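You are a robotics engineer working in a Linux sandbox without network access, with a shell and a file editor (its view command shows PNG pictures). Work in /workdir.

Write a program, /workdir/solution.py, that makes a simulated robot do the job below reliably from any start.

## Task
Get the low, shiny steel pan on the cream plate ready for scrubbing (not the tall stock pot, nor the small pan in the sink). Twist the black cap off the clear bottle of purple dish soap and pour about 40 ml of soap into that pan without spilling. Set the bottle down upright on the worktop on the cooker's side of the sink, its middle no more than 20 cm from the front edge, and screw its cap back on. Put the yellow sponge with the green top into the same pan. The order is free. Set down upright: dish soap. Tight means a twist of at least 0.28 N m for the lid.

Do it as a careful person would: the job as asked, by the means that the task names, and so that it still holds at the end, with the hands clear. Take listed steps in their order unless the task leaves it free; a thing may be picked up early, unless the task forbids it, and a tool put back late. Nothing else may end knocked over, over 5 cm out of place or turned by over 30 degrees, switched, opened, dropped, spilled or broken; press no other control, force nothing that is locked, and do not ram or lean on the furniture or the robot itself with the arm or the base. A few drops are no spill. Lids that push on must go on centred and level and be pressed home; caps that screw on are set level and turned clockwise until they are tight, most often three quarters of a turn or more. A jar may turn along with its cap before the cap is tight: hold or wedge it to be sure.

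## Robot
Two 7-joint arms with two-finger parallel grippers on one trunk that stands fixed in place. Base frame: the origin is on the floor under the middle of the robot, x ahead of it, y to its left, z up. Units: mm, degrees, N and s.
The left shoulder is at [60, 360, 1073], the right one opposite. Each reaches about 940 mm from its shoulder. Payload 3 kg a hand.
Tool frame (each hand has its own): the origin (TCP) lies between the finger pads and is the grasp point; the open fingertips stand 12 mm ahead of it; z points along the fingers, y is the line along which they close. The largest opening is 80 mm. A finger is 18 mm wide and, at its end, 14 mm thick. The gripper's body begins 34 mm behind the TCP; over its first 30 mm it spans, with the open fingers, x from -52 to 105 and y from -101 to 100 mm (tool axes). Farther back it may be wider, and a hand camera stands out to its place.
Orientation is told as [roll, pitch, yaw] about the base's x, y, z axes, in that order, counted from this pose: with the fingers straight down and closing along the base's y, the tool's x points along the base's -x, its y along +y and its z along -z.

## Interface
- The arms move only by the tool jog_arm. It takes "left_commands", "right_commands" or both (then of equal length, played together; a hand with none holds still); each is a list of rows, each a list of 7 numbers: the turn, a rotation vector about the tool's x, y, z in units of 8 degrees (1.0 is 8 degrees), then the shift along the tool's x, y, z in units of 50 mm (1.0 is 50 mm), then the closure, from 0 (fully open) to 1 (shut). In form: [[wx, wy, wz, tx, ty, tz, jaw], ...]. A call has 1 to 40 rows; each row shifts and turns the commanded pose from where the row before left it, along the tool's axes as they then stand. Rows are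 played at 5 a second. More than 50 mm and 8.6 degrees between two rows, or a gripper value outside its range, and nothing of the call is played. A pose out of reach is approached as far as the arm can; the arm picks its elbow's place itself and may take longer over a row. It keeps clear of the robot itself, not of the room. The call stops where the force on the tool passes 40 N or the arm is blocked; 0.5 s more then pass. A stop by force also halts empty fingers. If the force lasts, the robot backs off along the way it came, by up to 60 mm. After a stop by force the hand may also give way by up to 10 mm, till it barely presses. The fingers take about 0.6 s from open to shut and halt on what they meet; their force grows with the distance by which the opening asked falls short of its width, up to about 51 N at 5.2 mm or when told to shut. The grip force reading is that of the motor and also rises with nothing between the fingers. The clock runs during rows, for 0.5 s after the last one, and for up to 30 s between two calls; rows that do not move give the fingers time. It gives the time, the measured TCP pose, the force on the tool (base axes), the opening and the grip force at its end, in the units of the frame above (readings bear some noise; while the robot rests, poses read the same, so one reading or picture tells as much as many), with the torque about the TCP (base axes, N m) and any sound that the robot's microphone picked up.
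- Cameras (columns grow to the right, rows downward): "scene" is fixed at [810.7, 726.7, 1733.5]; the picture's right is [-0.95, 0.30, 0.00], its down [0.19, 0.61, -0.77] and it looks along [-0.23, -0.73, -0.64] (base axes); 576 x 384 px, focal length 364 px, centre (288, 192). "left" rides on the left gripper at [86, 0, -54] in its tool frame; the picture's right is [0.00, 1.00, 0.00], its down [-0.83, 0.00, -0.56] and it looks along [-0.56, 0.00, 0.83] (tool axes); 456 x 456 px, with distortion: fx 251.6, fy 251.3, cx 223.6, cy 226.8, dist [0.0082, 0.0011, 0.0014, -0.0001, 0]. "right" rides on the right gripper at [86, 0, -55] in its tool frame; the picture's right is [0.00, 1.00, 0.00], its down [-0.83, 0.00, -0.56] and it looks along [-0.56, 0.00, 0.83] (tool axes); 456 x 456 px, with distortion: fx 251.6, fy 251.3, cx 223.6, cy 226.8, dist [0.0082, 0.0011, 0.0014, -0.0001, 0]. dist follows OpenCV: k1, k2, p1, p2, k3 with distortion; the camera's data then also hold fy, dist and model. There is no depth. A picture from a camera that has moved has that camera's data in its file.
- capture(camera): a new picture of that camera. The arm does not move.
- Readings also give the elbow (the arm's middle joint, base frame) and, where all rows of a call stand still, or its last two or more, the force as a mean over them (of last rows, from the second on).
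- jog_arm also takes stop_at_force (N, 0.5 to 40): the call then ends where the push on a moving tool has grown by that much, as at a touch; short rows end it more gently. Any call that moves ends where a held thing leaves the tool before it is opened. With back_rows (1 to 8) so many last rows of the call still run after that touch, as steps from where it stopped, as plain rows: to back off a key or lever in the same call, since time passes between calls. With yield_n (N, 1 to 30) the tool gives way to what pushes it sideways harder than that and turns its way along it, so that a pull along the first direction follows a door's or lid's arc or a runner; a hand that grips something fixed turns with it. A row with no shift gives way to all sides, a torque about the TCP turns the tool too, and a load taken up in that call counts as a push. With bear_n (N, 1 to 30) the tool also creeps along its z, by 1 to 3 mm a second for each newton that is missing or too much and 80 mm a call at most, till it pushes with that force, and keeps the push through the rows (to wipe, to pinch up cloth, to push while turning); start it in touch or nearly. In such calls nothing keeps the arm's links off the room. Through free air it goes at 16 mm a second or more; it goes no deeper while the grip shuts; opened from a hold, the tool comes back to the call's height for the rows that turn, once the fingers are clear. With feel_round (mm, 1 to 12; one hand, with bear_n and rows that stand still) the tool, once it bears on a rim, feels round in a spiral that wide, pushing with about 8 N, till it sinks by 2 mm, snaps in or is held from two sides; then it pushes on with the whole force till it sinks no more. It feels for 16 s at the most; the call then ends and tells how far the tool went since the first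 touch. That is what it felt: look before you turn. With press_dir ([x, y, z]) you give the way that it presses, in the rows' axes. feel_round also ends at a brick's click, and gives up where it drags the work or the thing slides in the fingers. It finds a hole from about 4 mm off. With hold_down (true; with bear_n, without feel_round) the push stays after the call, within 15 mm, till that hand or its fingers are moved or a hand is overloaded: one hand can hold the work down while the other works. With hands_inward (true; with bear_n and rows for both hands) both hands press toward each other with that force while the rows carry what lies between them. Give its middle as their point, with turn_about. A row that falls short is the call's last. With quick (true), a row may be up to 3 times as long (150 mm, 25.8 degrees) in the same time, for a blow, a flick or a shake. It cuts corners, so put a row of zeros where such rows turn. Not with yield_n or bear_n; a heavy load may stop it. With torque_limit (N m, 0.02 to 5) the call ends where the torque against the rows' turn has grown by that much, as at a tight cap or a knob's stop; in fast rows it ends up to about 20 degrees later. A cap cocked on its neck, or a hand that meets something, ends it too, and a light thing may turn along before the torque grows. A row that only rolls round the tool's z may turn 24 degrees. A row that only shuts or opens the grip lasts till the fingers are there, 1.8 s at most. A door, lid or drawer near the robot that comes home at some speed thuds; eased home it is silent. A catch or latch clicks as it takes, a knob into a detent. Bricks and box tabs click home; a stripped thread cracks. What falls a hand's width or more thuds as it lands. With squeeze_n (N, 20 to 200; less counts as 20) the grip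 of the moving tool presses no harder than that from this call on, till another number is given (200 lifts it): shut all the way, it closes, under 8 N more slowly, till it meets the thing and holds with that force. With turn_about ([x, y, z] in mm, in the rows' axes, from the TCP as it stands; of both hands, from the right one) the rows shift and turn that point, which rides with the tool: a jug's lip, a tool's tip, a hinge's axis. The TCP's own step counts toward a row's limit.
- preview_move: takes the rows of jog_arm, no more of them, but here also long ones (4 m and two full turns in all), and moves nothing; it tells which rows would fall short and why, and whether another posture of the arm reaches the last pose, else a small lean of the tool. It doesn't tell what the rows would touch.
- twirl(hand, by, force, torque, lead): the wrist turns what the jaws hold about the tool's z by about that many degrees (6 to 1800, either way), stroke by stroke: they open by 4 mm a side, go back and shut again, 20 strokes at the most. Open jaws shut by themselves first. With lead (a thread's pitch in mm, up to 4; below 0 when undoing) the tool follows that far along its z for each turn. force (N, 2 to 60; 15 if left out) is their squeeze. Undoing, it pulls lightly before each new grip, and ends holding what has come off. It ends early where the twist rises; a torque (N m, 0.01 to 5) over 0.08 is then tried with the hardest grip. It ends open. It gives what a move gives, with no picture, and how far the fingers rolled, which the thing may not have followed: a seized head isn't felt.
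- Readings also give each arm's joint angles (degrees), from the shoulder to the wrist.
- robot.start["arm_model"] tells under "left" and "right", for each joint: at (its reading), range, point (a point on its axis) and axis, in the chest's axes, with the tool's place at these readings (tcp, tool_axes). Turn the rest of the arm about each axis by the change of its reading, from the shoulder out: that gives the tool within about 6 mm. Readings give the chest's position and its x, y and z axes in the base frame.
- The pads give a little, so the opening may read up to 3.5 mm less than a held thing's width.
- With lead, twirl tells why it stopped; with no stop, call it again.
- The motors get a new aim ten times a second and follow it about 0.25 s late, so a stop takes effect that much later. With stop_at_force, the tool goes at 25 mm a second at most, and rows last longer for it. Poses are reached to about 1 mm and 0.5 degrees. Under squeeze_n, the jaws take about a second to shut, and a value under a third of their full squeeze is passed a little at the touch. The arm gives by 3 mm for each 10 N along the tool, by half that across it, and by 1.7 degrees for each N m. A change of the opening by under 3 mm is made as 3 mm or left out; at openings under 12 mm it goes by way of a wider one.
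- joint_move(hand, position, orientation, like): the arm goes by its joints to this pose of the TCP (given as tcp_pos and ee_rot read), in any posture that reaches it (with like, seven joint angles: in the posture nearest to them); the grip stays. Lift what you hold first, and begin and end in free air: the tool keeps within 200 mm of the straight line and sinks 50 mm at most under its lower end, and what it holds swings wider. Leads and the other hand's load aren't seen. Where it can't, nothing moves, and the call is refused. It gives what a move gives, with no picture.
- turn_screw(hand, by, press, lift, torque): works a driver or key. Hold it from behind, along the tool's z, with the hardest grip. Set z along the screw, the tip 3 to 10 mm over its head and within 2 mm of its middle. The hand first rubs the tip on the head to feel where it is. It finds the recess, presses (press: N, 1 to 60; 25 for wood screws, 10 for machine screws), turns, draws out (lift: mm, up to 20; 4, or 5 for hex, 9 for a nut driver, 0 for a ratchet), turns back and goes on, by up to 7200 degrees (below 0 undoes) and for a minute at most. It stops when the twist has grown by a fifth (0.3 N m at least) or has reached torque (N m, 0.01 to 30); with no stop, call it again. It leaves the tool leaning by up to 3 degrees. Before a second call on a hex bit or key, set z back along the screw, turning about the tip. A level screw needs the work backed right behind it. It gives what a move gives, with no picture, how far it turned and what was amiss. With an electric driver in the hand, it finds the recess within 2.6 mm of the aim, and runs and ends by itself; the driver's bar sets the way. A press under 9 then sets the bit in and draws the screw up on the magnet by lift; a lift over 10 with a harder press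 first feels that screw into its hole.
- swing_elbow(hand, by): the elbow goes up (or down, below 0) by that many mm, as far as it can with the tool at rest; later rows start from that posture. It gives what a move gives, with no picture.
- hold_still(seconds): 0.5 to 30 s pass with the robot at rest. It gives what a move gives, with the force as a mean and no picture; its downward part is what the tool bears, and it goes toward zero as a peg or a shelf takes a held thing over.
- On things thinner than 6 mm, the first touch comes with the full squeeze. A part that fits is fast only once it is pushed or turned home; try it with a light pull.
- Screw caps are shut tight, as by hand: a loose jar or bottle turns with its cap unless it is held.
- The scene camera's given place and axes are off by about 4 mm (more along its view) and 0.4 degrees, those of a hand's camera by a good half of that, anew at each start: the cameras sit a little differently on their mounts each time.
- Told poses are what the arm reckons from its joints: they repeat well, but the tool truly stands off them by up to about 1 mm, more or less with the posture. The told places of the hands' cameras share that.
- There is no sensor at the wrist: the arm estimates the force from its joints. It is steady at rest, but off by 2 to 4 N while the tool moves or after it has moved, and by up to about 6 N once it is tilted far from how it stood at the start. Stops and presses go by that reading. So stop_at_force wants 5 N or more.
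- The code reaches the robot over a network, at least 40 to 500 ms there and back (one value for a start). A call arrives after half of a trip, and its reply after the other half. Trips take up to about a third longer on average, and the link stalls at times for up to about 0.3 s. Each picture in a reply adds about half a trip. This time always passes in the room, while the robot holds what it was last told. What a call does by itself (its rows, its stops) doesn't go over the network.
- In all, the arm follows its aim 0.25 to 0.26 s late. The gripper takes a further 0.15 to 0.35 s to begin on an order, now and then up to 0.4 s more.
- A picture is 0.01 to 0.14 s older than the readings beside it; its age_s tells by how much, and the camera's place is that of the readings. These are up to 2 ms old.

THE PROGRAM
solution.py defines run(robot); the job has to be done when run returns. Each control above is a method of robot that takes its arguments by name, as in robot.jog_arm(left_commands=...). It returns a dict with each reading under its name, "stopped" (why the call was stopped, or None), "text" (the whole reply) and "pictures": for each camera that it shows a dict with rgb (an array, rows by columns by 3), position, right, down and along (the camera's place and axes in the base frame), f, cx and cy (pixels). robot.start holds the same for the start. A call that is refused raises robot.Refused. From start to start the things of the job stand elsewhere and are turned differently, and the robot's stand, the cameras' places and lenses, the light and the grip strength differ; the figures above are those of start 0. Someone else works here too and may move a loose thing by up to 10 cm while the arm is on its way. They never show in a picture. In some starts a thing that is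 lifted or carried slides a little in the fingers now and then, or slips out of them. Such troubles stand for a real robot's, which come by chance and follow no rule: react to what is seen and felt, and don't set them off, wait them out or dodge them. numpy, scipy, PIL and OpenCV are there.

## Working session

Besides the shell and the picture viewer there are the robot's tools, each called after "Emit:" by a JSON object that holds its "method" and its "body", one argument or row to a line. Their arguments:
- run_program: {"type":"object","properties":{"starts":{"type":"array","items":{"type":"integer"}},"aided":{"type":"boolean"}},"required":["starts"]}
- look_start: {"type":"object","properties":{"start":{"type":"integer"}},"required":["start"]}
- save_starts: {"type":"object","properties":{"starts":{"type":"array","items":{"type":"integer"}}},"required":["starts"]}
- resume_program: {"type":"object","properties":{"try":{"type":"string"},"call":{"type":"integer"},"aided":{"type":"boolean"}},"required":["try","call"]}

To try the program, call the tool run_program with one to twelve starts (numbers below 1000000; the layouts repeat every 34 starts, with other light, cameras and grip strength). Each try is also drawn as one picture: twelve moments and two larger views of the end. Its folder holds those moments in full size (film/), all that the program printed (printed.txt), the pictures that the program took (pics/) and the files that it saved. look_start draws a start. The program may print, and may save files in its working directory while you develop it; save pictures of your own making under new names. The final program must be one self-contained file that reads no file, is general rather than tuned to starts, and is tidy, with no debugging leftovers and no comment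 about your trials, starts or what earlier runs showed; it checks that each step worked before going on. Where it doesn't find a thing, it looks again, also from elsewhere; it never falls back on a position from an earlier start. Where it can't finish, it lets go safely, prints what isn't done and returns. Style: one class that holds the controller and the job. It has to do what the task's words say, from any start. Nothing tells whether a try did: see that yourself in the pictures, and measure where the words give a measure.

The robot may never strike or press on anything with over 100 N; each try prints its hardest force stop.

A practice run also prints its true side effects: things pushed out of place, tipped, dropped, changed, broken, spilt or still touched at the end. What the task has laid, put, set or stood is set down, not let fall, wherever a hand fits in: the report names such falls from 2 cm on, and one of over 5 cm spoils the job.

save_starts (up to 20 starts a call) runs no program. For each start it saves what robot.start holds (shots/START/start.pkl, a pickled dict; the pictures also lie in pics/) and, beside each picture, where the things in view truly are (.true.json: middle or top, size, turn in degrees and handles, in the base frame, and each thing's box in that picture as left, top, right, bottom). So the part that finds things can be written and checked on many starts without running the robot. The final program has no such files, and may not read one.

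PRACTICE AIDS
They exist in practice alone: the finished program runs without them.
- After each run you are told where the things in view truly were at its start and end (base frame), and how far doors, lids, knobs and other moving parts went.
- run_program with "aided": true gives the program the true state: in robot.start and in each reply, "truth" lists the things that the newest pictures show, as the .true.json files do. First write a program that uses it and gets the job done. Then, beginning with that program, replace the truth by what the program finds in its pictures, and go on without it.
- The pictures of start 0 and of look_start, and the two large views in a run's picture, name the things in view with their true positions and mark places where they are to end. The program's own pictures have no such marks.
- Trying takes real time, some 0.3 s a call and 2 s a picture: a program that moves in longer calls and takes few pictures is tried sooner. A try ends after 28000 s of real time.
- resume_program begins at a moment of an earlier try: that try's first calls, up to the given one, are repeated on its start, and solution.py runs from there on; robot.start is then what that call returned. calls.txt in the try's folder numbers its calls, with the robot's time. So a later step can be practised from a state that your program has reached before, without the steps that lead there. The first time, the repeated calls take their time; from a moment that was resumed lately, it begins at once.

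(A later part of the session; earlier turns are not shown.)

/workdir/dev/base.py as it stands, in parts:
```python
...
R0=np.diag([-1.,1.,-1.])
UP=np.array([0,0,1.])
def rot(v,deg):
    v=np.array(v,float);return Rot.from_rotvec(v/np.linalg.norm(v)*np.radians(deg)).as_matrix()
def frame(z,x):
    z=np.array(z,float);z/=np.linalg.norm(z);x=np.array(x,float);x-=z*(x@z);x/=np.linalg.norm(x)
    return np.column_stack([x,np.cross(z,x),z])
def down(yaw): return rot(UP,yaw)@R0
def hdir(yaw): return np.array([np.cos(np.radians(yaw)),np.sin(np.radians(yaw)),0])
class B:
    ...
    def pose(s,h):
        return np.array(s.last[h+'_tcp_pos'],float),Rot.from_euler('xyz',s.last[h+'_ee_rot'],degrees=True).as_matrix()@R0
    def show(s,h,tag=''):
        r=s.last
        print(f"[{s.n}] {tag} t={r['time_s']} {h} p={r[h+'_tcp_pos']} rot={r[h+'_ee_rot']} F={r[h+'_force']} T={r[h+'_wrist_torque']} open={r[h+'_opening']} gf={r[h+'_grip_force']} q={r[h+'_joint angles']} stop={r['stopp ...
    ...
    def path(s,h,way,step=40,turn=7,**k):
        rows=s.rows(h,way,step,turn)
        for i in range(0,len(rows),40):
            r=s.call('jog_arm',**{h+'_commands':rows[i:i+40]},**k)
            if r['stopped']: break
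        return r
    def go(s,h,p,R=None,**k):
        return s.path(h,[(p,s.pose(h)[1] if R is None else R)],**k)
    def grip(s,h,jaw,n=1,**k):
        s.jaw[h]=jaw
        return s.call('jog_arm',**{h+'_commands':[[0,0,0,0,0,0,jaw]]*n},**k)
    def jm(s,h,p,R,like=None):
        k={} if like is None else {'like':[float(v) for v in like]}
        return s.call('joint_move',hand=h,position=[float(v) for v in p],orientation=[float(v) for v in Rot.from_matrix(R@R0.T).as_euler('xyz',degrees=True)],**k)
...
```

Emit:
{"method": "run_program", "body": {
  "starts": [34,1,2,3,4,5],
  "aided": true
}}

```text
start 34: the program ran to its end; ended at 136 s after 60 calls; force stops 1, the hardest at 40 N; side effects: dish soap/cap on the floor; dish soap is still touched; dish soap/cap was dropped, not set down; picture: runs/008_start34/film.png
truly, at the start (base frame, mm): dish soap bottle middle [580.0, -180.0, 1051.0], turned -90.0 degrees; steel pan middle [795.0, 37.0, 956.0], turned -90.0 degrees; sink bench top [560.0, 80.0, 900.0], turned -90.0 degrees; sponge middle [503.0, 159.0, 916.0]; lid middle [580.0, -180.0, 1189.0], turned -90.0 degrees
truly, at the end (base frame, mm): dish soap bottle middle [538.0, -174.0, 1052.0], turned -74.0 degrees; steel pan middle [795.0, 37.0, 956.0], turned -90.0 degrees; sink bench top [560.0, 80.0, 900.0], turned -90.0 degrees; sponge middle [503.0, 159.0, 916.0]; spoon middle [625.0, -10.0, 904.0], turned -70.0 degrees; spoon middle [728.0, -150.0, 904.0], turned -28.0 degrees; dinner plate middle [793.0, 34.0, 912.0], turned -90.0 degrees; mug middle [891.0, -191.0, 953.0], turned -18.0 degrees; brown jar middle [785.0, -360.0, 815.0], turned -90.0 degrees
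h s in left: [-11.59  -0.18  17.27] open 58.8 gf 44.3 tilt 0 z 1052.0 stop=None
[13] twirl t=51.7 right p=[534.8, -160.2, 1199.0] rot=[-0.2, 0.1, -154.0] F=[1.4, 0.1, -0.1] T=[0.21, 0.23, -0.02] open=33.0 gf=44.0 q=[21.9, -8.6, 0.7, 109.6, 0.3, 79.0, -183.4] stop=it has come off its thread and is still held
[']]', 'fingers rolled: -371.0', 'strokes: 4', 'stopped: it has come off its thread and is still held']
   <18 jog_arm t=62.9> dish s in left: [-6.81 -3.94 29.09] open 60.8 gf 44.4 tilt 22 z 1082.0 stop=None
   <21 jog_arm t=66.8> dish s in left: [-7.97 -1.46 31.51] open 56.0 gf 42.7 tilt 29 z 1083.0 stop=None
[36] cycle t=83.4 left p=[619.0, 11.1, 1074.7] rot=[69.4, -89.8, -144.6] F=[-0.5, 2.0, -3.1] T=[-0.09, -0.1, 0.21] open=55.8 gf=42.1 q=[17.9, 13.5, 2.0, 122.2, 116.0, 66.2, -141.6] stop=None
[54] cycle t=104.2 left p=[619.1, 11.8, 1074.7] rot=[-159.2, -90.0, 84.5] F=[-2.1, 1.5, -1.3] T=[0.12, -0.14, 0.34] open=55.7 gf=41.8 q=[16.7, 13.4, 3.3, 122.4, 116.3, 65.9, -141.7] stop=None
   <55 jog_arm t=106.7> dish s in left: [-8.6   0.62 33.03] open 53.9 gf 40.5 tilt 4 z 1079.0 stop=stopped in row 9 (right hand): the force on the tool passed its limit at 40 N (the readings are from after the stop); the commanded pose is now the measured one
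[56] down t=108.4 left p=[529.2, -142.7, 1043.2] rot=[132.8, -89.5, 152.2] F=[-3.9, 2.4, 4.2] T=[0.08, -0.1, 0.42] open=53.9 gf=40.5 q=[31.1, 17.3, 9.1, 120.7, 135.7, 55.7, -154.6] stop=None
bottle {'name': 'dish soap bottle', 'centre': [538.0, -174.0, 1052.0], 'size': [99.0, 61.0, 303.0], 'yaw': -74.0, 'tilt': 1, 'foot_top_z': [900.0, 1204.0]}
[59] seat t=110.7 right p=[530.9, -161.4, 1244.0] rot=[0.2, 0.1, -76.5] F=[1.1, 1.1, 0.5] T=[0.12, 0.11, 0.03] open=33.0 gf=43.7 q=[163.7, -94.8, -29.7, 95.0, -91.3, 150.2, -208.4] stop=None
[ 534.8 -160.2 1199. ] {'name': 'lid', 'centre': [531.0, -161.0, 1243.0], 'size': [34.0, 34.0, 34.0], 'yaw': 15.0, 'tilt': 2, 'foot_top_z': [1225.0, 1261.0]}
[60] twirl t=135.8 right p=[530.1, -161.9, 1238.2] rot=[0.0, 0.0, 163.5] F=[1.2, -0.4, 0.4] T=[0.31, 0.28, 0.08] open=0.0 gf=28.3 q=[99.1, -24.2, -62.1, 103.3, -21.3, 88.7, -123.8] stop=the grip shut on nothing
[', [-0.0001, 0.0, 1.0]]', 'heard: thud, thud, thud', 'stops so far: 1, the hardest at 40 N', 'fingers rolled: 300.0', 'strokes: 2', 'stopped: the grip shut on nothing'] {'name': 'lid', 'centre': [531.0, -161.0, 1243.0], 'size': [34.0, 34.0, 34.0], 'yaw': 15.0, 'tilt': 2, 'foot_top_z': [1225.0, 1261.0]}
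266.3963701725006 135.8

start 1: the program ran to its end; ended at 136 s after 60 calls; force stops 0; side effects: dish soap is still touched; dish soap/cap is still touched; picture: runs/008_start1/film.png
truly, at the start (base frame, mm): dish soap bottle middle [622.0, -126.0, 1051.0], turned 69.0 degrees; steel pan middle [845.0, 87.0, 956.0], turned -90.0 degrees; sink bench top [610.0, 130.0, 900.0], turned -90.0 degrees; sponge middle [563.0, 147.0, 916.0]; lid middle [622.0, -126.0, 1189.0], turned 69.0 degrees
truly, at the end (base frame, mm): dish soap bottle middle [588.0, -126.0, 1056.0], turned 104.0 degrees; steel pan middle [845.0, 87.0, 956.0], turned -90.0 degrees; sink bench top [610.0, 130.0, 900.0], turned -90.0 degrees; sponge middle [563.0, 147.0, 916.0]; lid middle [600.0, -69.0, 1077.0], turned 119.0 degrees; spoon middle [675.0, 40.0, 904.0], turned -70.0 degrees; spoon middle [778.0, -100.0, 904.0], turned -28.0 degrees; dinner plate middle [843.0, 84.0, 912.0], turned -90.0 degrees; mug middle [941.0, -141.0, 953.0], turned -18.0 degrees; brown jar middle [835.0, -310.0, 815.0], turned -90.0 degrees
3, 15.3] F=[-0.6, -0.9, -2.7] T=[-0.1, -0.01, -0.2] open=33.0 gf=39.8 q=[15.2, 3.3, 10.6, 96.9, -0.6, 79.5, 10.6] stop=None
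   <12 jog_arm t=20.6> dish s in left: [-11.38  -0.02  17.28] open 58.8 gf 39.9 tilt 0 z 1051.0 stop=None
[13] twirl t=52.1 right p=[587.0, -108.8, 1200.4] rot=[0.2, 0.2, -144.3] F=[0.4, 0.1, -1.7] T=[-0.35, 0.0, -0.11] open=33.0 gf=39.5 q=[9.6, 3.9, 16.6, 94.9, -1.3, 81.2, -189.3] stop=it has come off its thread and is still held
[']]', 'fingers rolled: -381.0', 'strokes: 4', 'stopped: it has come off its thread and is still held']
   <14 jog_arm t=53.7> lid in right: [0.22 0.03 1.1 ] open 33.0 gf 40.1 tilt 0 z 1239.0 stop=None
   <18 jog_arm t=63.0> dish s in left: [-10.01  -1.87  30.06] open 57.4 gf 39.8 tilt 17 z 1085.0 stop=None
[36] cycle t=83.3 left p=[668.0, 61.3, 1074.4] rot=[-128.2, -89.7, 52.9] F=[1.4, -0.9, -3.5] T=[-0.21, 0.15, -0.73] open=57.4 gf=39.5 q=[8.7, 18.4, 4.5, 115.7, 109.3, 69.8, -137.6] stop=None
[54] cycle t=103.5 left p=[668.0, 60.9, 1074.9] rot=[167.7, -90.0, 117.2] F=[0.7, -0.3, -1.9] T=[-0.09, 0.32, -0.72] open=57.4 gf=38.3 q=[7.7, 18.3, 5.7, 115.8, 109.3, 69.1, -138.1] stop=None
   <55 jog_arm t=106.4> dish s in left: [-11.78   0.22  28.27] open 56.0 gf 39.8 tilt 7 z 1082.0 stop=None
[56] down t=108.3 left p=[581.0, -97.7, 1044.7] rot=[91.0, -86.4, -166.9] F=[0.6, -0.6, -3.5] T=[-0.11, 0.2, -0.63] open=55.2 gf=39.4 q=[21.7, 19.5, 11.4, 117.8, 126.0, 58.2, -152.8] stop=None
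bottle {'name': 'dish soap bottle', 'centre': [588.0, -126.0, 1056.0], 'size': [99.0, 61.0, 303.0], 'yaw': 104.0, 'tilt': 1, 'foot_top_z': [903.0, 1209.0]}
[59] seat t=110.8 right p=[587.2, -109.4, 1241.2] rot=[0.2, 0.0, -85.1] F=[-0.8, 0.5, -1.0] T=[-0.1, -0.01, -0.08] open=33.0 gf=40.3 q=[-16.3, 84.6, 137.9, 81.1, -92.0, 138.0, -208.7] stop=None
[ 587.  -108.8 1200.4] {'name': 'lid', 'centre': [587.0, -109.0, 1240.0], 'size': [34.0, 34.0, 34.0], 'yaw': -172.0, 'tilt': 0, 'foot_top_z': [1223.0, 1257.0]}
[60] twirl t=135.8 right p=[588.7, -111.2, 1234.2] rot=[0.0, -0.1, 144.9] F=[-0.6, 0.5, -0.8] T=[-0.25, 0.04, -0.08] open=0.0 gf=23.4 q=[-44.1, 19.9, 82.9, 87.8, -19.7, 89.6, -106.5] stop=the grip shut on nothing
['0.1, 1072.9]', 'chest axes: [[1.0, 0.0, -0.0001], [0.0, 1.0, 0.0], [0.0001, 0.0, 1.0]]', 'fingers rolled: 310.0', 'strokes: 2', 'stopped: the grip shut on nothing'] {'name': 'lid', 'centre': [600.0, -69.0, 1077.0], 'size': [34.0, 34.0, 34.0], 'yaw': 119.0, 'tilt': 153, 'foot_top_z': [1053.0, 1101.0]}
294.6505858898163 135.8

start 2: the program ran to its end; ended at 136 s after 60 calls; force stops 0; side effects: dish soap is still touched; dish soap/cap is still touched; picture: runs/008_start2/film.png
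truly, at the start (base frame, mm): dish soap bottle middle [663.0, -253.0, 1051.0], turned 52.0 degrees; steel pan middle [895.0, -13.0, 956.0], turned -90.0 degrees; sink bench top [660.0, 30.0, 900.0], turned -90.0 degrees; sponge middle [588.0, 119.0, 916.0]; lid middle [663.0, -253.0, 1189.0], turned 52.0 degrees
truly, at the end (base frame, mm): dish soap bottle middle [637.0, -226.0, 1054.0], turned 101.0 degrees; steel pan middle [895.0, -13.0, 956.0], turned -90.0 degrees; sink bench top [660.0, 30.0, 900.0], turned -90.0 degrees; sponge middle [588.0, 119.0, 916.0]; lid middle [618.0, -170.0, 1082.0], turned -124.0 degrees; spoon middle [725.0, -60.0, 904.0], turned -70.0 degrees; spoon middle [828.0, -200.0, 904.0], turned -28.0 degrees; dinner plate middle [893.0, -16.0, 912.0], turned -90.0 degrees; mug middle [991.0, -241.0, 953.0], turned -18.0 degrees; brown jar middle [885.0, -410.0, 815.0], turned -90.0 degrees
has come off its thread and is still held
[']]', 'fingers rolled: -371.0', 'strokes: 4', 'stopped: it has come off its thread and is still held']
   <14 jog_arm t=56.0> lid in right: [-0.28  0.76  2.6 ] open 33.0 gf 51.7 tilt 0 z 1238.0 stop=None
   <18 jog_arm t=65.5> dish s in left: [-5.84 -2.07 33.4 ] open 55.1 gf 51.4 tilt 15 z 1080.0 stop=None
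   <26 jog_arm t=73.8> dish s in left: [-4.25 -2.58 32.47] open 55.1 gf 51.4 tilt 77 z 1078.0 stop=None
   <34 jog_arm t=82.6> dish s in left: [-5.66 -2.35 32.67] open 55.1 gf 51.0 tilt 22 z 1081.0 stop=None
[36] cycle t=84.9 left p=[718.4, -39.1, 1074.4] rot=[62.5, -90.0, -137.6] F=[-1.1, -2.2, -4.4] T=[-0.25, -0.1, -0.12] open=55.1 gf=51.0 q=[16.9, 30.4, 5.8, 97.2, 112.4, 60.0, -134.6] stop=None
   <46 jog_arm t=95.6> dish s in left: [-4.14 -3.09 32.74] open 55.1 gf 50.9 tilt 78 z 1079.0 stop=None
   <48 jog_arm t=97.9> dish s in left: [-5.49 -2.77 32.78] open 55.1 gf 51.5 tilt 58 z 1081.0 stop=None
[54] cycle t=104.0 left p=[718.2, -38.4, 1075.2] rot=[-18.0, -89.7, -57.5] F=[-2.5, 1.2, -1.5] T=[0.07, -0.13, -0.04] open=55.1 gf=50.5 q=[17.1, 30.3, 5.4, 97.1, 111.9, 60.2, -133.9] stop=None
   <55 jog_arm t=106.4> dish s in left: [-7.27 -1.51 32.26] open 54.4 gf 48.3 tilt 7 z 1082.0 stop=None
[56] down t=108.0 left p=[630.2, -194.3, 1046.1] rot=[-176.8, -89.0, 101.7] F=[-3.0, 0.8, 7.0] T=[-0.53, -0.05, 0.16] open=54.4 gf=48.4 q=[27.9, 34.2, 12.6, 94.8, 127.3, 48.5, -146.9] stop=None
bottle {'name': 'dish soap bottle', 'centre': [637.0, -225.0, 1054.0], 'size': [99.0, 61.0, 303.0], 'yaw': 101.0, 'tilt': 6, 'foot_top_z': [898.0, 1211.0]}
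[59] seat t=110.2 right p=[634.5, -211.2, 1241.6] rot=[0.0, 0.2, -97.6] F=[-0.2, 0.0, 0.7] T=[0.04, -0.12, 0.04] open=33.0 gf=51.4 q=[-27.6, 82.4, 135.5, 78.5, -90.8, 135.8, -208.6] stop=None
[ 634.8 -210.2 1200.7] {'name': 'lid', 'centre': [635.0, -211.0, 1239.0], 'size': [34.0, 34.0, 34.0], 'yaw': 174.0, 'tilt': 5, 'foot_top_z': [1221.0, 1257.0]}
[60] twirl t=136.2 right p=[633.9, -210.8, 1236.1] rot=[-0.2, 0.2, 132.3] F=[-0.4, -0.2, 1.4] T=[0.13, -0.12, -0.04] open=0.0 gf=3.9 q=[-42.6, 63.4, 114.3, 81.2, -64.9, 115.4, -82.1] stop=the grip shut on nothing
['axes: [[1.0, 0.0, 0.0002], [0.0, 1.0, -0.0001], [-0.0002, 0.0001, 1.0]]', 'heard: thud', 'fingers rolled: 310.0', 'strokes: 2', 'stopped: the grip shut on nothing'] {'name': 'lid', 'centre': [618.0, -170.0, 1082.0], 'size': [34.0, 34.0, 34.0], 'yaw': -124.0, 'tilt': 17, 'foot_top_z': [1059.0, 1105.0]}
305.8594057559967 136.2

start 3: the program ran to its end; ended at 137 s after 60 calls; force stops 0; side effects: dish soap is still touched; dish soap/cap is still touched; sponge was let fall 2 cm into its place; picture: runs/008_start3/film.png
truly, at the start (base frame, mm): dish soap bottle middle [661.0, -173.0, 1051.0], turned -101.0 degrees; steel pan middle [895.0, 37.0, 956.0], turned -90.0 degrees; sink bench top [660.0, 80.0, 900.0], turned -90.0 degrees; sponge middle [601.0, 45.0, 916.0]; lid middle [661.0, -173.0, 1189.0], turned -101.0 degrees
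truly, at the end (base frame, mm): dish soap bottle middle [635.0, -175.0, 1055.0], turned -79.0 degrees; steel pan middle [895.0, 37.0, 956.0], turned -90.0 degrees; sink bench top [660.0, 80.0, 900.0], turned -90.0 degrees; sponge middle [597.0, 43.0, 916.0]; lid middle [656.0, -121.0, 1075.0], turned 36.0 degrees; spoon middle [725.0, -10.0, 904.0], turned -70.0 degrees; spoon middle [828.0, -150.0, 904.0], turned -28.0 degrees; dinner plate middle [893.0, 34.0, 912.0], turned -90.0 degrees; mug middle [991.0, -191.0, 953.0], turned -18.0 degrees; brown jar middle [885.0, -360.0, 815.0], turned -90.0 degrees
[0.36 0.61 0.3 ] open 33.1 gf 49.8 tilt 0 z 1205.0 stop=None
[6] down t=9.7 right p=[635.4, -159.6, 1190.2] rot=[0.0, 0.1, 15.4] F=[-1.0, 0.7, 0.2] T=[-0.13, 0.08, 0.09] open=33.1 gf=49.6 q=[13.3, 8.8, 6.4, 89.7, -1.0, 81.6, 4.5] stop=None
   <12 jog_arm t=21.3> dish s in left: [-10.5  -0.2  16.9] open 59.0 gf 49.4 tilt 0 z 1051.0 stop=None
[13] twirl t=53.1 right p=[631.5, -161.1, 1201.3] rot=[-0.7, 0.2, -154.5] F=[0.3, 0.1, -0.2] T=[0.08, 0.03, 0.03] open=33.1 gf=49.9 q=[3.4, 8.3, 17.1, 89.2, -1.7, 82.7, -185.0] stop=it has come off its thread and is still held
[']]', 'fingers rolled: -371.0', 'strokes: 4', 'stopped: it has come off its thread and is still held']
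   <14 jog_arm t=54.7> lid in right: [ 0.39 -0.11  2.5 ] open 33.1 gf 50.1 tilt 1 z 1239.0 stop=None
   <18 jog_arm t=64.0> dish s in left: [-5.6  -1.8  31.48] open 55.4 gf 49.1 tilt 15 z 1080.0 stop=None
[36] cycle t=84.7 left p=[717.4, 10.6, 1074.9] rot=[37.9, -90.0, -112.8] F=[-2.2, 0.3, 0.4] T=[0.42, 0.07, 0.61] open=55.4 gf=49.4 q=[13.5, 27.3, 4.2, 102.0, 110.5, 64.3, -134.6] stop=None
[54] cycle t=105.4 left p=[718.2, 11.7, 1075.5] rot=[150.6, -89.9, 134.4] F=[-3.1, -0.3, 0.4] T=[0.38, 0.26, 0.39] open=55.4 gf=48.8 q=[11.7, 27.5, 6.2, 101.8, 109.9, 64.0, -134.8] stop=None
[56] down t=109.4 left p=[629.2, -144.1, 1049.9] rot=[164.7, -89.0, 120.3] F=[-3.1, 3.6, 18.3] T=[0.28, 0.21, 0.42] open=55.4 gf=48.9 q=[23.9, 28.9, 12.0, 103.0, 125.6, 53.0, -147.0] stop=None
bottle {'name': 'dish soap bottle', 'centre': [635.0, -175.0, 1055.0], 'size': [99.0, 61.0, 303.0], 'yaw': -80.0, 'tilt': 15, 'foot_top_z': [895.0, 1216.0]}
[59] seat t=111.8 right p=[631.3, -161.1, 1243.3] rot=[-0.3, 0.4, -94.6] F=[0.4, -0.8, 0.8] T=[0.04, 0.08, -0.03] open=33.1 gf=49.9 q=[-23.7, 78.8, 131.4, 74.9, -87.7, 132.3, -208.9] stop=None
[ 631.5 -161.1 1201.3] {'name': 'lid', 'centre': [631.0, -161.0, 1240.0], 'size': [34.0, 34.0, 34.0], 'yaw': -2.0, 'tilt': 2, 'foot_top_z': [1223.0, 1258.0]}
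[60] twirl t=136.9 right p=[631.8, -161.2, 1236.4] rot=[0.1, -0.3, 135.3] F=[-0.4, -0.2, -1.4] T=[-0.02, 0.05, 0.0] open=0.0 gf=33.6 q=[-37.3, 58.4, 108.6, 77.6, -60.3, 112.3, -83.6] stop=the grip shut on nothing
['72.9]', 'chest axes: [[1.0, 0.0, 0.0003], [0.0, 1.0, -0.0001], [-0.0003, 0.0001, 1.0]]', 'fingers rolled: 310.0', 'strokes: 2', 'stopped: the grip shut on nothing'] {'name': 'lid', 'centre': [656.0, -121.0, 1075.0], 'size': [34.0, 34.0, 34.0], 'yaw': 36.0, 'tilt': 81, 'foot_top_z': [1053.0, 1096.0]}
304.1863169670105 136.9

start 4: the program ran to its end; ended at 140 s after 60 calls; force stops 0; side effects: dish soap is still touched; dish soap/cap is still touched; picture: runs/008_start4/film.png
truly, at the start (base frame, mm): dish soap bottle middle [614.0, -132.0, 1051.0], turned -1.0 degrees; steel pan middle [845.0, 87.0, 956.0], turned -90.0 degrees; sink bench top [610.0, 130.0, 900.0], turned -90.0 degrees; sponge middle [547.0, 396.0, 916.0]; lid middle [614.0, -132.0, 1189.0], turned -1.0 degrees
truly, at the end (base frame, mm): dish soap bottle middle [587.0, -132.0, 1058.0], turned -74.0 degrees; steel pan middle [845.0, 87.0, 956.0], turned -90.0 degrees; sink bench top [610.0, 130.0, 900.0], turned -90.0 degrees; sponge middle [547.0, 396.0, 916.0]; lid middle [606.0, -74.0, 1080.0], turned -74.0 degrees; spoon middle [675.0, 40.0, 904.0], turned -70.0 degrees; spoon middle [778.0, -100.0, 904.0], turned -28.0 degrees; dinner plate middle [843.0, 84.0, 912.0], turned -90.0 degrees; mug middle [941.0, -141.0, 953.0], turned -18.0 degrees; brown jar middle [835.0, -310.0, 815.0], turned -90.0 degrees
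, 10.8] stop=None
   <12 jog_arm t=23.4> dish s in left: [-11.9    0.18  16.62] open 58.8 gf 44.0 tilt 0 z 1052.0 stop=None
[13] twirl t=55.2 right p=[585.6, -109.6, 1200.6] rot=[0.2, 0.2, -144.3] F=[0.7, -0.2, -0.9] T=[0.05, 0.1, -0.09] open=33.0 gf=43.9 q=[17.2, 3.5, 8.6, 95.2, -0.6, 81.1, -189.8] stop=it has come off its thread and is still held
[']]', 'fingers rolled: -381.0', 'strokes: 4', 'stopped: it has come off its thread and is still held']
   <14 jog_arm t=56.8> lid in right: [-0.51  0.01  1.8 ] open 33.0 gf 43.4 tilt 0 z 1239.0 stop=None
   <18 jog_arm t=66.8> dish s in left: [-8.5  -0.94 29.97] open 55.7 gf 44.0 tilt 14 z 1084.0 stop=None
[36] cycle t=87.2 left p=[668.1, 61.4, 1074.6] rot=[-174.6, -90.0, 99.3] F=[3.5, 0.4, -3.0] T=[0.12, -0.27, -0.21] open=55.7 gf=43.6 q=[7.3, 18.3, 6.1, 115.7, 109.0, 69.2, -138.0] stop=None
[54] cycle t=107.8 left p=[668.5, 60.9, 1074.6] rot=[2.9, -89.6, -77.7] F=[2.8, -0.3, -2.8] T=[0.15, -0.32, -0.16] open=55.7 gf=43.5 q=[6.7, 18.1, 7.1, 115.8, 108.9, 68.0, -138.0] stop=None
   <55 jog_arm t=110.2> dish s in left: [-14.78   2.27  29.19] open 56.7 gf 43.8 tilt 11 z 1085.0 stop=None
   <56 jog_arm t=112.4> dish s in left: [-13.62   1.31  34.  ] open 53.2 gf 43.0 tilt 4 z 1058.0 stop=None
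[56] down t=112.4 left p=[578.4, -99.2, 1044.1] rot=[95.5, -86.0, -171.4] F=[1.6, -0.6, -2.5] T=[0.33, -0.21, -0.09] open=53.2 gf=43.0 q=[17.9, 19.8, 15.7, 118.0, 125.9, 57.5, -154.3] stop=None
bottle {'name': 'dish soap bottle', 'centre': [587.0, -132.0, 1058.0], 'size': [99.0, 61.0, 303.0], 'yaw': -74.0, 'tilt': 4, 'foot_top_z': [904.0, 1211.0]}
[59] seat t=114.8 right p=[585.4, -109.8, 1242.5] rot=[0.3, -0.1, -84.8] F=[-2.3, -0.5, -0.6] T=[0.04, -0.36, -0.06] open=33.0 gf=43.9 q=[-19.3, 81.7, 134.2, 81.3, -87.3, 134.7, -208.9] stop=None
[ 585.6 -109.6 1200.6] {'name': 'lid', 'centre': [585.0, -110.0, 1240.0], 'size': [34.0, 34.0, 34.0], 'yaw': 7.0, 'tilt': 2, 'foot_top_z': [1223.0, 1258.0]}
[60] twirl t=139.5 right p=[585.3, -110.4, 1235.3] rot=[-0.4, 0.1, 144.9] F=[-0.4, -1.6, 0.7] T=[0.25, 0.05, -0.11] open=0.0 gf=17.2 q=[-35.2, 61.5, 113.7, 84.5, -61.4, 113.1, -83.6] stop=the grip shut on nothing
['', 'chest axes: [[1.0, 0.0, -0.0001], [0.0, 1.0, 0.0], [0.0001, 0.0, 1.0]]', 'heard: thud', 'fingers rolled: 310.0', 'strokes: 2', 'stopped: the grip shut on nothing'] {'name': 'lid', 'centre': [606.0, -74.0, 1080.0], 'size': [34.0, 34.0, 34.0], 'yaw': -74.0, 'tilt': 152, 'foot_top_z': [1057.0, 1103.0]}
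268.83899974823 139.5

start 5: the program ran to its end; ended at 147 s after 60 calls; force stops 0; side effects: dish soap is still touched; dish soap/cap is still touched; picture: runs/008_start5/film.png
truly, at the start (base frame, mm): dish soap bottle middle [630.0, -180.0, 1051.0], turned -90.0 degrees; steel pan middle [845.0, 37.0, 956.0], turned -90.0 degrees; sink bench top [610.0, 80.0, 900.0], turned -90.0 degrees; sponge middle [546.0, 152.0, 916.0]; lid middle [630.0, -180.0, 1189.0], turned -90.0 degrees
truly, at the end (base frame, mm): dish soap bottle middle [590.0, -171.0, 1053.0], turned -77.0 degrees; steel pan middle [845.0, 37.0, 956.0], turned -90.0 degrees; sink bench top [610.0, 80.0, 900.0], turned -90.0 degrees; sponge middle [546.0, 152.0, 916.0]; lid middle [557.0, -123.0, 1075.0], turned 7.0 degrees; spoon middle [675.0, -10.0, 904.0], turned -70.0 degrees; spoon middle [778.0, -150.0, 904.0], turned -28.0 degrees; dinner plate middle [843.0, 34.0, 912.0], turned -90.0 degrees; mug middle [941.0, -191.0, 953.0], turned -18.0 degrees; brown jar middle [835.0, -360.0, 815.0], turned -90.0 degrees
t=[0.0, 0.0, 15.4] F=[0.4, -0.5, -1.7] T=[0.03, 0.06, -0.02] open=33.0 gf=42.2 q=[16.5, -0.3, 4.3, 101.3, 0.0, 79.0, 5.5] stop=None
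   <12 jog_arm t=22.5> dish s in left: [-11.8    0.54  16.41] open 59.2 gf 41.9 tilt 0 z 1052.0 stop=None
[13] twirl t=53.9 right p=[586.4, -159.9, 1200.8] rot=[0.5, -0.3, -154.7] F=[1.6, -0.1, -2.2] T=[-0.03, 0.13, -0.18] open=33.0 gf=42.1 q=[14.3, 0.2, 6.7, 99.1, -0.5, 80.9, -184.2] stop=it has come off its thread and is still held
[']]', 'fingers rolled: -371.0', 'strokes: 4', 'stopped: it has come off its thread and is still held']
   <14 jog_arm t=55.7> lid in right: [ 0.75 -0.88  1.29] open 33.0 gf 42.1 tilt 0 z 1239.0 stop=None
   <18 jog_arm t=66.8> dish s in left: [-6.9  -1.72 28.44] open 56.3 gf 41.7 tilt 13 z 1082.0 stop=None
[36] cycle t=90.4 left p=[668.5, 11.1, 1074.7] rot=[141.5, -90.0, 143.3] F=[2.1, 0.3, -2.9] T=[-0.29, 0.21, -0.16] open=56.3 gf=41.3 q=[11.8, 20.5, 7.1, 112.4, 112.6, 64.7, -138.7] stop=None
[54] cycle t=114.0 left p=[668.4, 11.0, 1075.6] rot=[17.2, -90.0, -92.5] F=[1.7, 0.0, -3.9] T=[-0.28, 0.17, -0.3] open=56.3 gf=41.0 q=[10.9, 20.4, 8.1, 112.3, 112.1, 64.3, -138.5] stop=None
   <55 jog_arm t=116.6> dish s in left: [-8.04  0.37 28.67] open 55.9 gf 39.0 tilt 6 z 1082.0 stop=None
[56] down t=118.3 left p=[582.6, -144.6, 1045.4] rot=[161.1, -88.7, 123.8] F=[1.7, 1.5, 4.9] T=[-0.42, 0.03, -0.22] open=55.7 gf=38.7 q=[24.2, 23.9, 13.6, 111.6, 130.2, 54.4, -151.9] stop=None
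bottle {'name': 'dish soap bottle', 'centre': [590.0, -172.0, 1054.0], 'size': [99.0, 61.0, 303.0], 'yaw': -77.0, 'tilt': 5, 'foot_top_z': [898.0, 1209.0]}
[59] seat t=121.2 right p=[586.2, -159.8, 1242.7] rot=[0.2, -0.6, -86.7] F=[0.1, 1.0, -0.1] T=[-0.02, -0.01, -0.18] open=33.0 gf=42.1 q=[-24.3, 84.2, 137.0, 85.2, -87.2, 137.6, -208.8] stop=None
[ 586.4 -159.9 1200.8] {'name': 'lid', 'centre': [586.0, -159.0, 1241.0], 'size': [34.0, 34.0, 34.0], 'yaw': 5.0, 'tilt': 0, 'foot_top_z': [1224.0, 1258.0]}
[60] twirl t=146.4 right p=[585.8, -161.1, 1236.5] rot=[0.6, 0.6, 143.1] F=[1.4, 0.2, 0.3] T=[-0.11, 0.01, -0.08] open=0.0 gf=32.2 q=[-60.4, 18.3, 93.7, 92.7, -19.0, 89.0, -109.2] stop=the grip shut on nothing
['axes: [[1.0, 0.0, 0.0001], [0.0, 1.0, -0.0001], [-0.0001, 0.0001, 1.0]]', 'heard: thud', 'fingers rolled: 310.0', 'strokes: 2', 'stopped: the grip shut on nothing'] {'name': 'lid', 'centre': [557.0, -123.0, 1075.0], 'size': [34.0, 34.0, 34.0], 'yaw': 7.0, 'tilt': 160, 'foot_top_z': [1052.0, 1097.0]}
311.6568546295166 146.4
```

View /workdir/runs/008_start4/film.png

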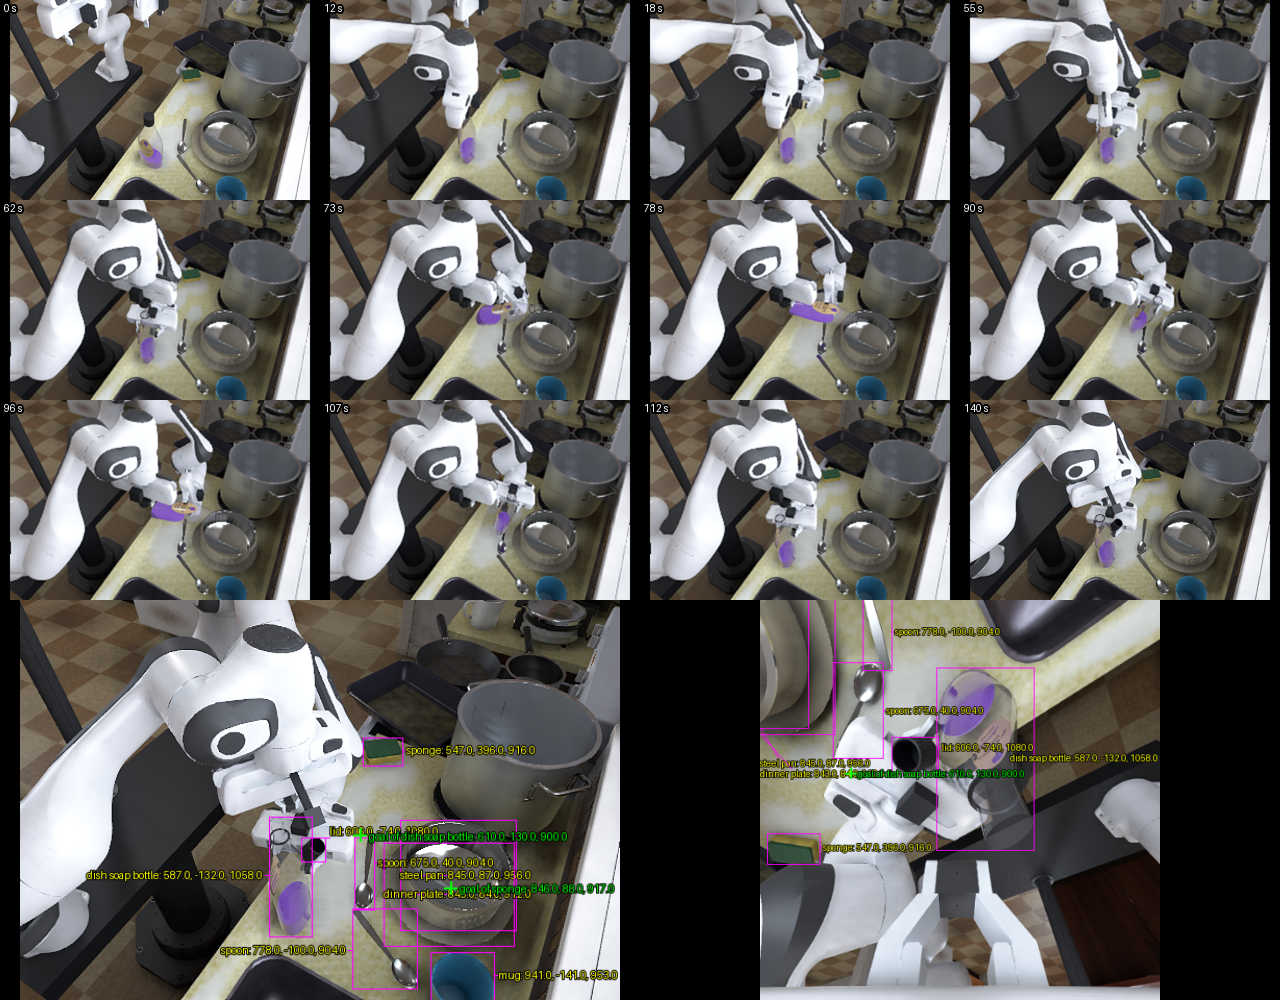

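```bash
cd /workdir/dev; cat > jbase.py <<'E'
import warnings, json; warnings.simplefilter('ignore')
_f=open('log.txt','w')
def print(*a):
    _f.write(' '.join(str(x) for x in a)+'\n'); _f.flush()
class J(B):
    held={}; prev={}
    def call(s,name,**k):
        r=B.call(s,name,**k)
        if r.get('heard') or r.get('stopped'): print('   !',s.n,name,str(r.get('stopped'))[:90],r.get('heard'))
        for h,n in s.held.items():
            t=s.truth[n];p,R=s.pose(h);v=R.T@(np.array(t['centre'])-p); o=s.last[h+'_opening']
            v=np.r_[v,o*2,s.last[h+'_grip_force']/3]
            if n not in s.prev or np.abs(v-s.prev[n]).max()>1.5:
                print(f"   <{s.n} {name} t={s.last['time_s']}> {n[:6]} in {h}: {v[:3]} open {o} gf {s.last[h+'_grip_force']} tilt {t.get('tilt')} z {t['centre'][2]}"); s.prev[n]=v
        return r
    def cap(s,c,tag=''):
        r=s.call('capture',camera=c); p=dict(r['pictures'][c])
        import pickle
        s.k=getattr(s,'k',0)+1
        pickle.dump(dict(pic=p,truth=dict(s.truth),last={k:v for k,v in s.last.items() if k not in('pictures','truth','text')}),open(f'c{s.k:03d}_{c}_{tag}.pkl','wb'))
        return r
    def roll_to(s,h,j7):
        d=(j7-s.last[h+'_joint angles'][6])*(1 if h=='right' else -1); n=int(abs(d)/20)+1
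        return s.call('jog_arm',**{h+'_commands':[[0,0,d/n/8,0,0,0,s.jaw[h]]]*n})
E
cat > e7.py <<'E'
def tilted(yaw,t): return rot(UP,yaw)@rot([0,1,0],-t)@R0
def run(robot):
    b=J(robot); t0=time.time(); T=b.truth
    K=np.array(T['sink bench']['top'])-[560,80,900]
    b.go('left',[540,130,1300],tilted(-10,10)); b.cap('left','survey'); b.go('left',[430,260,1330],down(0))
    for k in range(2):
        c=np.array(T['lid']['centre']); dy=(-75-T['lid']['yaw']+90)%180-90
        b.go('right',c+[0,0,[90,40][k]],down(15-dy)); b.cap('right','cap%d'%k)
    c=np.array(T['lid']['centre'])
    b.go('right',c+[0,0,1],step=10)
    b.grip('right',1); b.held={'right':'lid'}; b.cap('right','capheld')
    W=np.array([535,-160,900.])+K
    b.path('right',[(c+[0,0,16],down(15-dy)),(W+[0,0,305],down(15))],step=15)
    b.go('right',W+[0,0,289],down(15),step=5); b.show('right','down')
    b.held={}
    b.grip('right',.4); b.cap('right','placed')
    z=hdir(-75);R=frame(z,-UP);g=np.array(T['dish soap bottle']['centre']);g[2]=1045
    b.jm('left',g-120*z+[0,0,80],R,like=[20,10,10,130,125,60,-150])
    b.path('left',[(g-90*z+[0,0,10],R)],step=25); b.cap('left','pregrasp')
    b.path('left',[(g-35*z,R)],step=25);b.go('left',g-16.5*z,R,step=6)
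    b.grip('left',1); b.held={'left':'dish soap bottle'}; pl,Rl=b.pose('left'); b.cap('left','grasp')
    b.go('right',np.array(T['lid']['centre'])+[0,0,2],down(15))
    r=b.call('twirl',hand='right',by=-720,lead=-4,force=45); b.show('right','twirl'); b.jaw['right']=1.
    b.held['right']='lid'
    pr,Rr=b.pose('right')
    b.go('right',pr+[0,0,36],step=8); b.roll_to('right',0); b.go('right',pr+[0,0,36],down(15)); b.cap('right','neck');b.cap('left','open')
    P=np.array(T['steel pan']['centre'])
    mouth=np.array([P[0]-15,P[1],1075.]); Tp=mouth-158*hdir(15)-17*z
    Rw=tilted(75,42); Wp=np.array([Tp[0]-25,Tp[1]-150,1035])
    b.path('right',[(pr+[10,-130,50],down(60))])
    b.go('left',pl+[0,0,30],step=10)
    b.go('left',Tp,R,step=20)
    b.path('right',[(Wp+[0,0,150],Rw),(Wp,Rw)],step=30); b.show('right','watch')
    b.cap('right','lev0'); b.cap('left','lev0')
    for th in [94,96,98]:
        b.go('left',Tp,rot(z,-88)@R,turn=5)
        b.go('left',Tp,rot(z,-th)@R,turn=1); b.show('left','pour')
        b.cap('right','pour%d'%th)
        b.call('hold_still',seconds=8); b.cap('right','poured%d'%th); b.cap('left','poured%d'%th); b.cap('scene','poured%d'%th)
        b.go('left',Tp,R,turn=5)
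        b.cap('right','lev%da'%th)
        b.call('hold_still',seconds=15)
        b.cap('right','lev%db'%th)
    b.path('right',[(Wp+[0,0,150],Rw),(pr+[10,-130,50],down(60))])
    b.go('left',pl+[0,0,30],R,step=20)
    b.go('left',pl+[0,0,0],R,step=8); b.show('left','down')
    b.grip('left',0.1); b.held.pop('left'); c=np.array(T['dish soap bottle']['centre']); c[2]=1045
    b.go('left',c-16.5*z,R,step=6); b.grip('left',1)
    c=np.array(T['dish soap bottle']['centre']); print('bottle',T['dish soap bottle'])
    off=b.pose('right')[1].T@(np.array(T['lid']['centre'])-b.pose('right')[0]); q=np.r_[c[:2],pr[2]]-down(15)@off
    b.path('right',[(q+[0,0,45],down(15)),(q+[0,0,36],down(15))]); b.cap('right','neck2')
    b.go('right',q+[0,0,-12],down(15),step=3,stop_at_force=6); b.show('right','seat'); print(pr,T['lid'])
    b.held={}
    if T['lid']['centre'][2]<1205:
        r=b.call('twirl',hand='right',by=720,lead=4,force=30,torque=0.42); b.show('right','twirl'); print(r['text'][-120:].split('\n'),T['lid']); 
    print(time.time()-t0,b.last['time_s'])
E
cat base.py jbase.py e7.py > ../solution.py
```

```text
(no output)
```

Emit:
{"method": "run_program", "body": {
  "starts": [34,1,2,3,4,5,8,14],
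  "aided": true
}}

```text
start 34: the program ran to its end; ended at 226 s after 77 calls; force stops 0; side effects: dish soap is still touched; picture: runs/009_start34/film.png
truly, at the start (base frame, mm): dish soap bottle middle [580.0, -180.0, 1051.0], turned -90.0 degrees; steel pan middle [795.0, 37.0, 956.0], turned -90.0 degrees; sink bench top [560.0, 80.0, 900.0], turned -90.0 degrees; sponge middle [503.0, 159.0, 916.0]; lid middle [580.0, -180.0, 1189.0], turned -90.0 degrees
truly, at the end (base frame, mm): dish soap bottle middle [535.0, -161.0, 1052.0], turned -75.0 degrees; steel pan middle [795.0, 37.0, 956.0], turned -90.0 degrees; sink bench top [560.0, 80.0, 900.0], turned -90.0 degrees; sponge middle [503.0, 159.0, 916.0]; lid middle [535.0, -161.0, 1190.0], turned -165.0 degrees; spoon middle [625.0, -10.0, 904.0], turned -70.0 degrees; spoon middle [728.0, -150.0, 904.0], turned -28.0 degrees; dinner plate middle [793.0, 34.0, 912.0], turned -90.0 degrees; mug middle [891.0, -191.0, 953.0], turned -18.0 degrees; brown jar middle [785.0, -360.0, 815.0], turned -90.0 degrees
truly, parts that move: tap spout turns from -70 (shut) to 70 (open) degrees: 22 at the start, 22 to 22 on the way, 22 at the end; cold tap turns from 0 (shut) to 90 (open) degrees: 0 at the start, 0 to 0 on the way, 0 at the end

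start 1: the program ran to its end; ended at 234 s after 77 calls; force stops 0; side effects: dish soap is still touched; picture: runs/009_start1/film.png
truly, at the start (base frame, mm): dish soap bottle middle [622.0, -126.0, 1051.0], turned 69.0 degrees; steel pan middle [845.0, 87.0, 956.0], turned -90.0 degrees; sink bench top [610.0, 130.0, 900.0], turned -90.0 degrees; sponge middle [563.0, 147.0, 916.0]; lid middle [622.0, -126.0, 1189.0], turned 69.0 degrees
truly, at the end (base frame, mm): dish soap bottle middle [586.0, -111.0, 1052.0], turned 106.0 degrees; steel pan middle [845.0, 87.0, 956.0], turned -90.0 degrees; sink bench top [610.0, 130.0, 900.0], turned -90.0 degrees; sponge middle [563.0, 147.0, 916.0]; lid middle [586.0, -110.0, 1190.0], turned 23.0 degrees; spoon middle [675.0, 40.0, 904.0], turned -70.0 degrees; spoon middle [778.0, -100.0, 904.0], turned -28.0 degrees; dinner plate middle [843.0, 84.0, 912.0], turned -90.0 degrees; mug middle [941.0, -141.0, 953.0], turned -18.0 degrees; brown jar middle [835.0, -310.0, 815.0], turned -90.0 degrees
truly, parts that move: tap spout turns from -70 (shut) to 70 (open) degrees: 22 at the start, 22 to 22 on the way, 22 at the end; cold tap turns from 0 (shut) to 90 (open) degrees: 0 at the start, 0 to 0 on the way, 0 at the end

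start 2: the program ran to its end; ended at 226 s after 77 calls; force stops 0; side effects: dish soap is still touched; picture: runs/009_start2/film.png
truly, at the start (base frame, mm): dish soap bottle middle [663.0, -253.0, 1051.0], turned 52.0 degrees; steel pan middle [895.0, -13.0, 956.0], turned -90.0 degrees; sink bench top [660.0, 30.0, 900.0], turned -90.0 degrees; sponge middle [588.0, 119.0, 916.0]; lid middle [663.0, -253.0, 1189.0], turned 52.0 degrees
truly, at the end (base frame, mm): dish soap bottle middle [635.0, -211.0, 1052.0], turned 106.0 degrees; steel pan middle [895.0, -13.0, 956.0], turned -90.0 degrees; sink bench top [660.0, 30.0, 900.0], turned -90.0 degrees; sponge middle [588.0, 119.0, 916.0]; lid middle [635.0, -212.0, 1190.0], turned 18.0 degrees; spoon middle [725.0, -60.0, 904.0], turned -70.0 degrees; spoon middle [828.0, -200.0, 904.0], turned -28.0 degrees; dinner plate middle [893.0, -16.0, 912.0], turned -90.0 degrees; mug middle [991.0, -241.0, 953.0], turned -18.0 degrees; brown jar middle [885.0, -410.0, 815.0], turned -90.0 degrees
truly, parts that move: tap spout turns from -70 (shut) to 70 (open) degrees: 22 at the start, 22 to 22 on the way, 22 at the end; cold tap turns from 0 (shut) to 90 (open) degrees: 0 at the start, 0 to 0 on the way, 0 at the end

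start 3: the program ran to its end; ended at 227 s after 77 calls; force stops 0; side effects: dish soap is still touched; picture: runs/009_start3/film.png
truly, at the start (base frame, mm): dish soap bottle middle [661.0, -173.0, 1051.0], turned -101.0 degrees; steel pan middle [895.0, 37.0, 956.0], turned -90.0 degrees; sink bench top [660.0, 80.0, 900.0], turned -90.0 degrees; sponge middle [601.0, 45.0, 916.0]; lid middle [661.0, -173.0, 1189.0], turned -101.0 degrees
truly, at the end (base frame, mm): dish soap bottle middle [634.0, -160.0, 1051.0], turned -75.0 degrees; steel pan middle [895.0, 37.0, 956.0], turned -90.0 degrees; sink bench top [660.0, 80.0, 900.0], turned -90.0 degrees; lid middle [634.0, -160.0, 1190.0], turned -163.0 degrees; spoon middle [725.0, -10.0, 904.0], turned -70.0 degrees; spoon middle [828.0, -150.0, 904.0], turned -28.0 degrees; dinner plate middle [893.0, 34.0, 912.0], turned -90.0 degrees; mug middle [991.0, -191.0, 953.0], turned -18.0 degrees; brown jar middle [885.0, -360.0, 815.0], turned -90.0 degrees
truly, parts that move: tap spout turns from -70 (shut) to 70 (open) degrees: 22 at the start, 22 to 22 on the way, 22 at the end; cold tap turns from 0 (shut) to 90 (open) degrees: 0 at the start, 0 to 0 on the way, 0 at the end

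start 4: the program ran to its end; ended at 238 s after 77 calls; force stops 0; side effects: dish soap is still touched; picture: runs/009_start4/film.png
truly, at the start (base frame, mm): dish soap bottle middle [614.0, -132.0, 1051.0], turned -1.0 degrees; steel pan middle [845.0, 87.0, 956.0], turned -90.0 degrees; sink bench top [610.0, 130.0, 900.0], turned -90.0 degrees; sponge middle [547.0, 396.0, 916.0]; lid middle [614.0, -132.0, 1189.0], turned -1.0 degrees
truly, at the end (base frame, mm): dish soap bottle middle [586.0, -112.0, 1052.0], turned -75.0 degrees; steel pan middle [845.0, 87.0, 956.0], turned -90.0 degrees; sink bench top [610.0, 130.0, 900.0], turned -90.0 degrees; sponge middle [547.0, 396.0, 916.0]; lid middle [586.0, -112.0, 1190.0], turned -156.0 degrees; spoon middle [675.0, 40.0, 904.0], turned -70.0 degrees; spoon middle [778.0, -100.0, 904.0], turned -28.0 degrees; dinner plate middle [843.0, 84.0, 912.0], turned -90.0 degrees; mug middle [941.0, -141.0, 953.0], turned -18.0 degrees
truly, parts that move: tap spout turns from -70 (shut) to 70 (open) degrees: 22 at the start, 22 to 22 on the way, 22 at the end; cold tap turns from 0 (shut) to 90 (open) degrees: 0 at the start, 0 to 0 on the way, 0 at the end

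start 5: the program ran to its end; ended at 252 s after 77 calls; force stops 0; side effects: dish soap is still touched; picture: runs/009_start5/film.png
truly, at the start (base frame, mm): dish soap bottle middle [630.0, -180.0, 1051.0], turned -90.0 degrees; steel pan middle [845.0, 37.0, 956.0], turned -90.0 degrees; sink bench top [610.0, 80.0, 900.0], turned -90.0 degrees; sponge middle [546.0, 152.0, 916.0]; lid middle [630.0, -180.0, 1189.0], turned -90.0 degrees
truly, at the end (base frame, mm): dish soap bottle middle [586.0, -162.0, 1052.0], turned -75.0 degrees; steel pan middle [845.0, 37.0, 956.0], turned -90.0 degrees; lid middle [585.0, -162.0, 1190.0], turned 112.0 degrees; spoon middle [675.0, -10.0, 904.0], turned -70.0 degrees; spoon middle [778.0, -150.0, 904.0], turned -28.0 degrees; dinner plate middle [843.0, 34.0, 912.0], turned -90.0 degrees; mug middle [941.0, -191.0, 953.0], turned -18.0 degrees; brown jar middle [835.0, -360.0, 815.0], turned -90.0 degrees
truly, parts that move: tap spout turns from -70 (shut) to 70 (open) degrees: 22 at the start, 22 to 22 on the way, 22 at the end; cold tap turns from 0 (shut) to 90 (open) degrees: 0 at the start, 0 to 0 on the way, 0 at the end

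start 8: the program ran to its end; ended at 230 s after 77 calls; force stops 0; side effects: dish soap is still touched; picture: runs/009_start8/film.png
truly, at the start (base frame, mm): dish soap bottle middle [580.0, -230.0, 1051.0], turned -90.0 degrees; steel pan middle [795.0, -13.0, 956.0], turned -90.0 degrees; sink bench top [560.0, 30.0, 900.0], turned -90.0 degrees; sponge middle [506.0, 16.0, 916.0]; lid middle [580.0, -230.0, 1189.0], turned -90.0 degrees
truly, at the end (base frame, mm): dish soap bottle middle [534.0, -210.0, 1052.0], turned -75.0 degrees; steel pan middle [795.0, -13.0, 956.0], turned -90.0 degrees; sink bench top [560.0, 30.0, 900.0], turned -90.0 degrees; sponge middle [506.0, 16.0, 916.0]; lid middle [534.0, -210.0, 1190.0], turned -159.0 degrees; spoon middle [625.0, -60.0, 904.0], turned -70.0 degrees; spoon middle [728.0, -200.0, 904.0], turned -28.0 degrees; dinner plate middle [793.0, -16.0, 912.0], turned -90.0 degrees; mug middle [891.0, -241.0, 953.0], turned -18.0 degrees; brown jar middle [785.0, -410.0, 815.0], turned -90.0 degrees
truly, parts that move: tap spout turns from -70 (shut) to 70 (open) degrees: 22 at the start, 22 to 22 on the way, 22 at the end; cold tap turns from 0 (shut) to 90 (open) degrees: 0 at the start, 0 to 0 on the way, 0 at the end

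start 14: the program ran to its end; ended at 239 s after 77 calls; force stops 0; side effects: dish soap is still touched; picture: runs/009_start14/film.png
truly, at the start (base frame, mm): dish soap bottle middle [561.0, -146.0, 1051.0], turned -140.0 degrees; steel pan middle [795.0, 87.0, 956.0], turned -90.0 degrees; sink bench top [560.0, 130.0, 900.0], turned -90.0 degrees; sponge middle [512.0, 72.0, 916.0]; lid middle [561.0, -146.0, 1189.0], turned -140.0 degrees
truly, at the end (base frame, mm): dish soap bottle middle [538.0, -111.0, 1052.0], turned -75.0 degrees; steel pan middle [795.0, 87.0, 956.0], turned -90.0 degrees; sink bench top [560.0, 130.0, 900.0], turned -90.0 degrees; sponge middle [512.0, 72.0, 916.0]; lid middle [538.0, -111.0, 1190.0], turned -159.0 degrees; spoon middle [625.0, 40.0, 904.0], turned -70.0 degrees; spoon middle [728.0, -100.0, 904.0], turned -28.0 degrees; dinner plate middle [793.0, 84.0, 912.0], turned -90.0 degrees; mug middle [891.0, -141.0, 953.0], turned -18.0 degrees; brown jar middle [785.0, -310.0, 815.0], turned -90.0 degrees
truly, parts that move: tap spout turns from -70 (shut) to 70 (open) degrees: 22 at the start, 22 to 22 on the way, 22 at the end; cold tap turns from 0 (shut) to 90 (open) degrees: 0 at the start, 0 to 0 on the way, 0 at the end
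```

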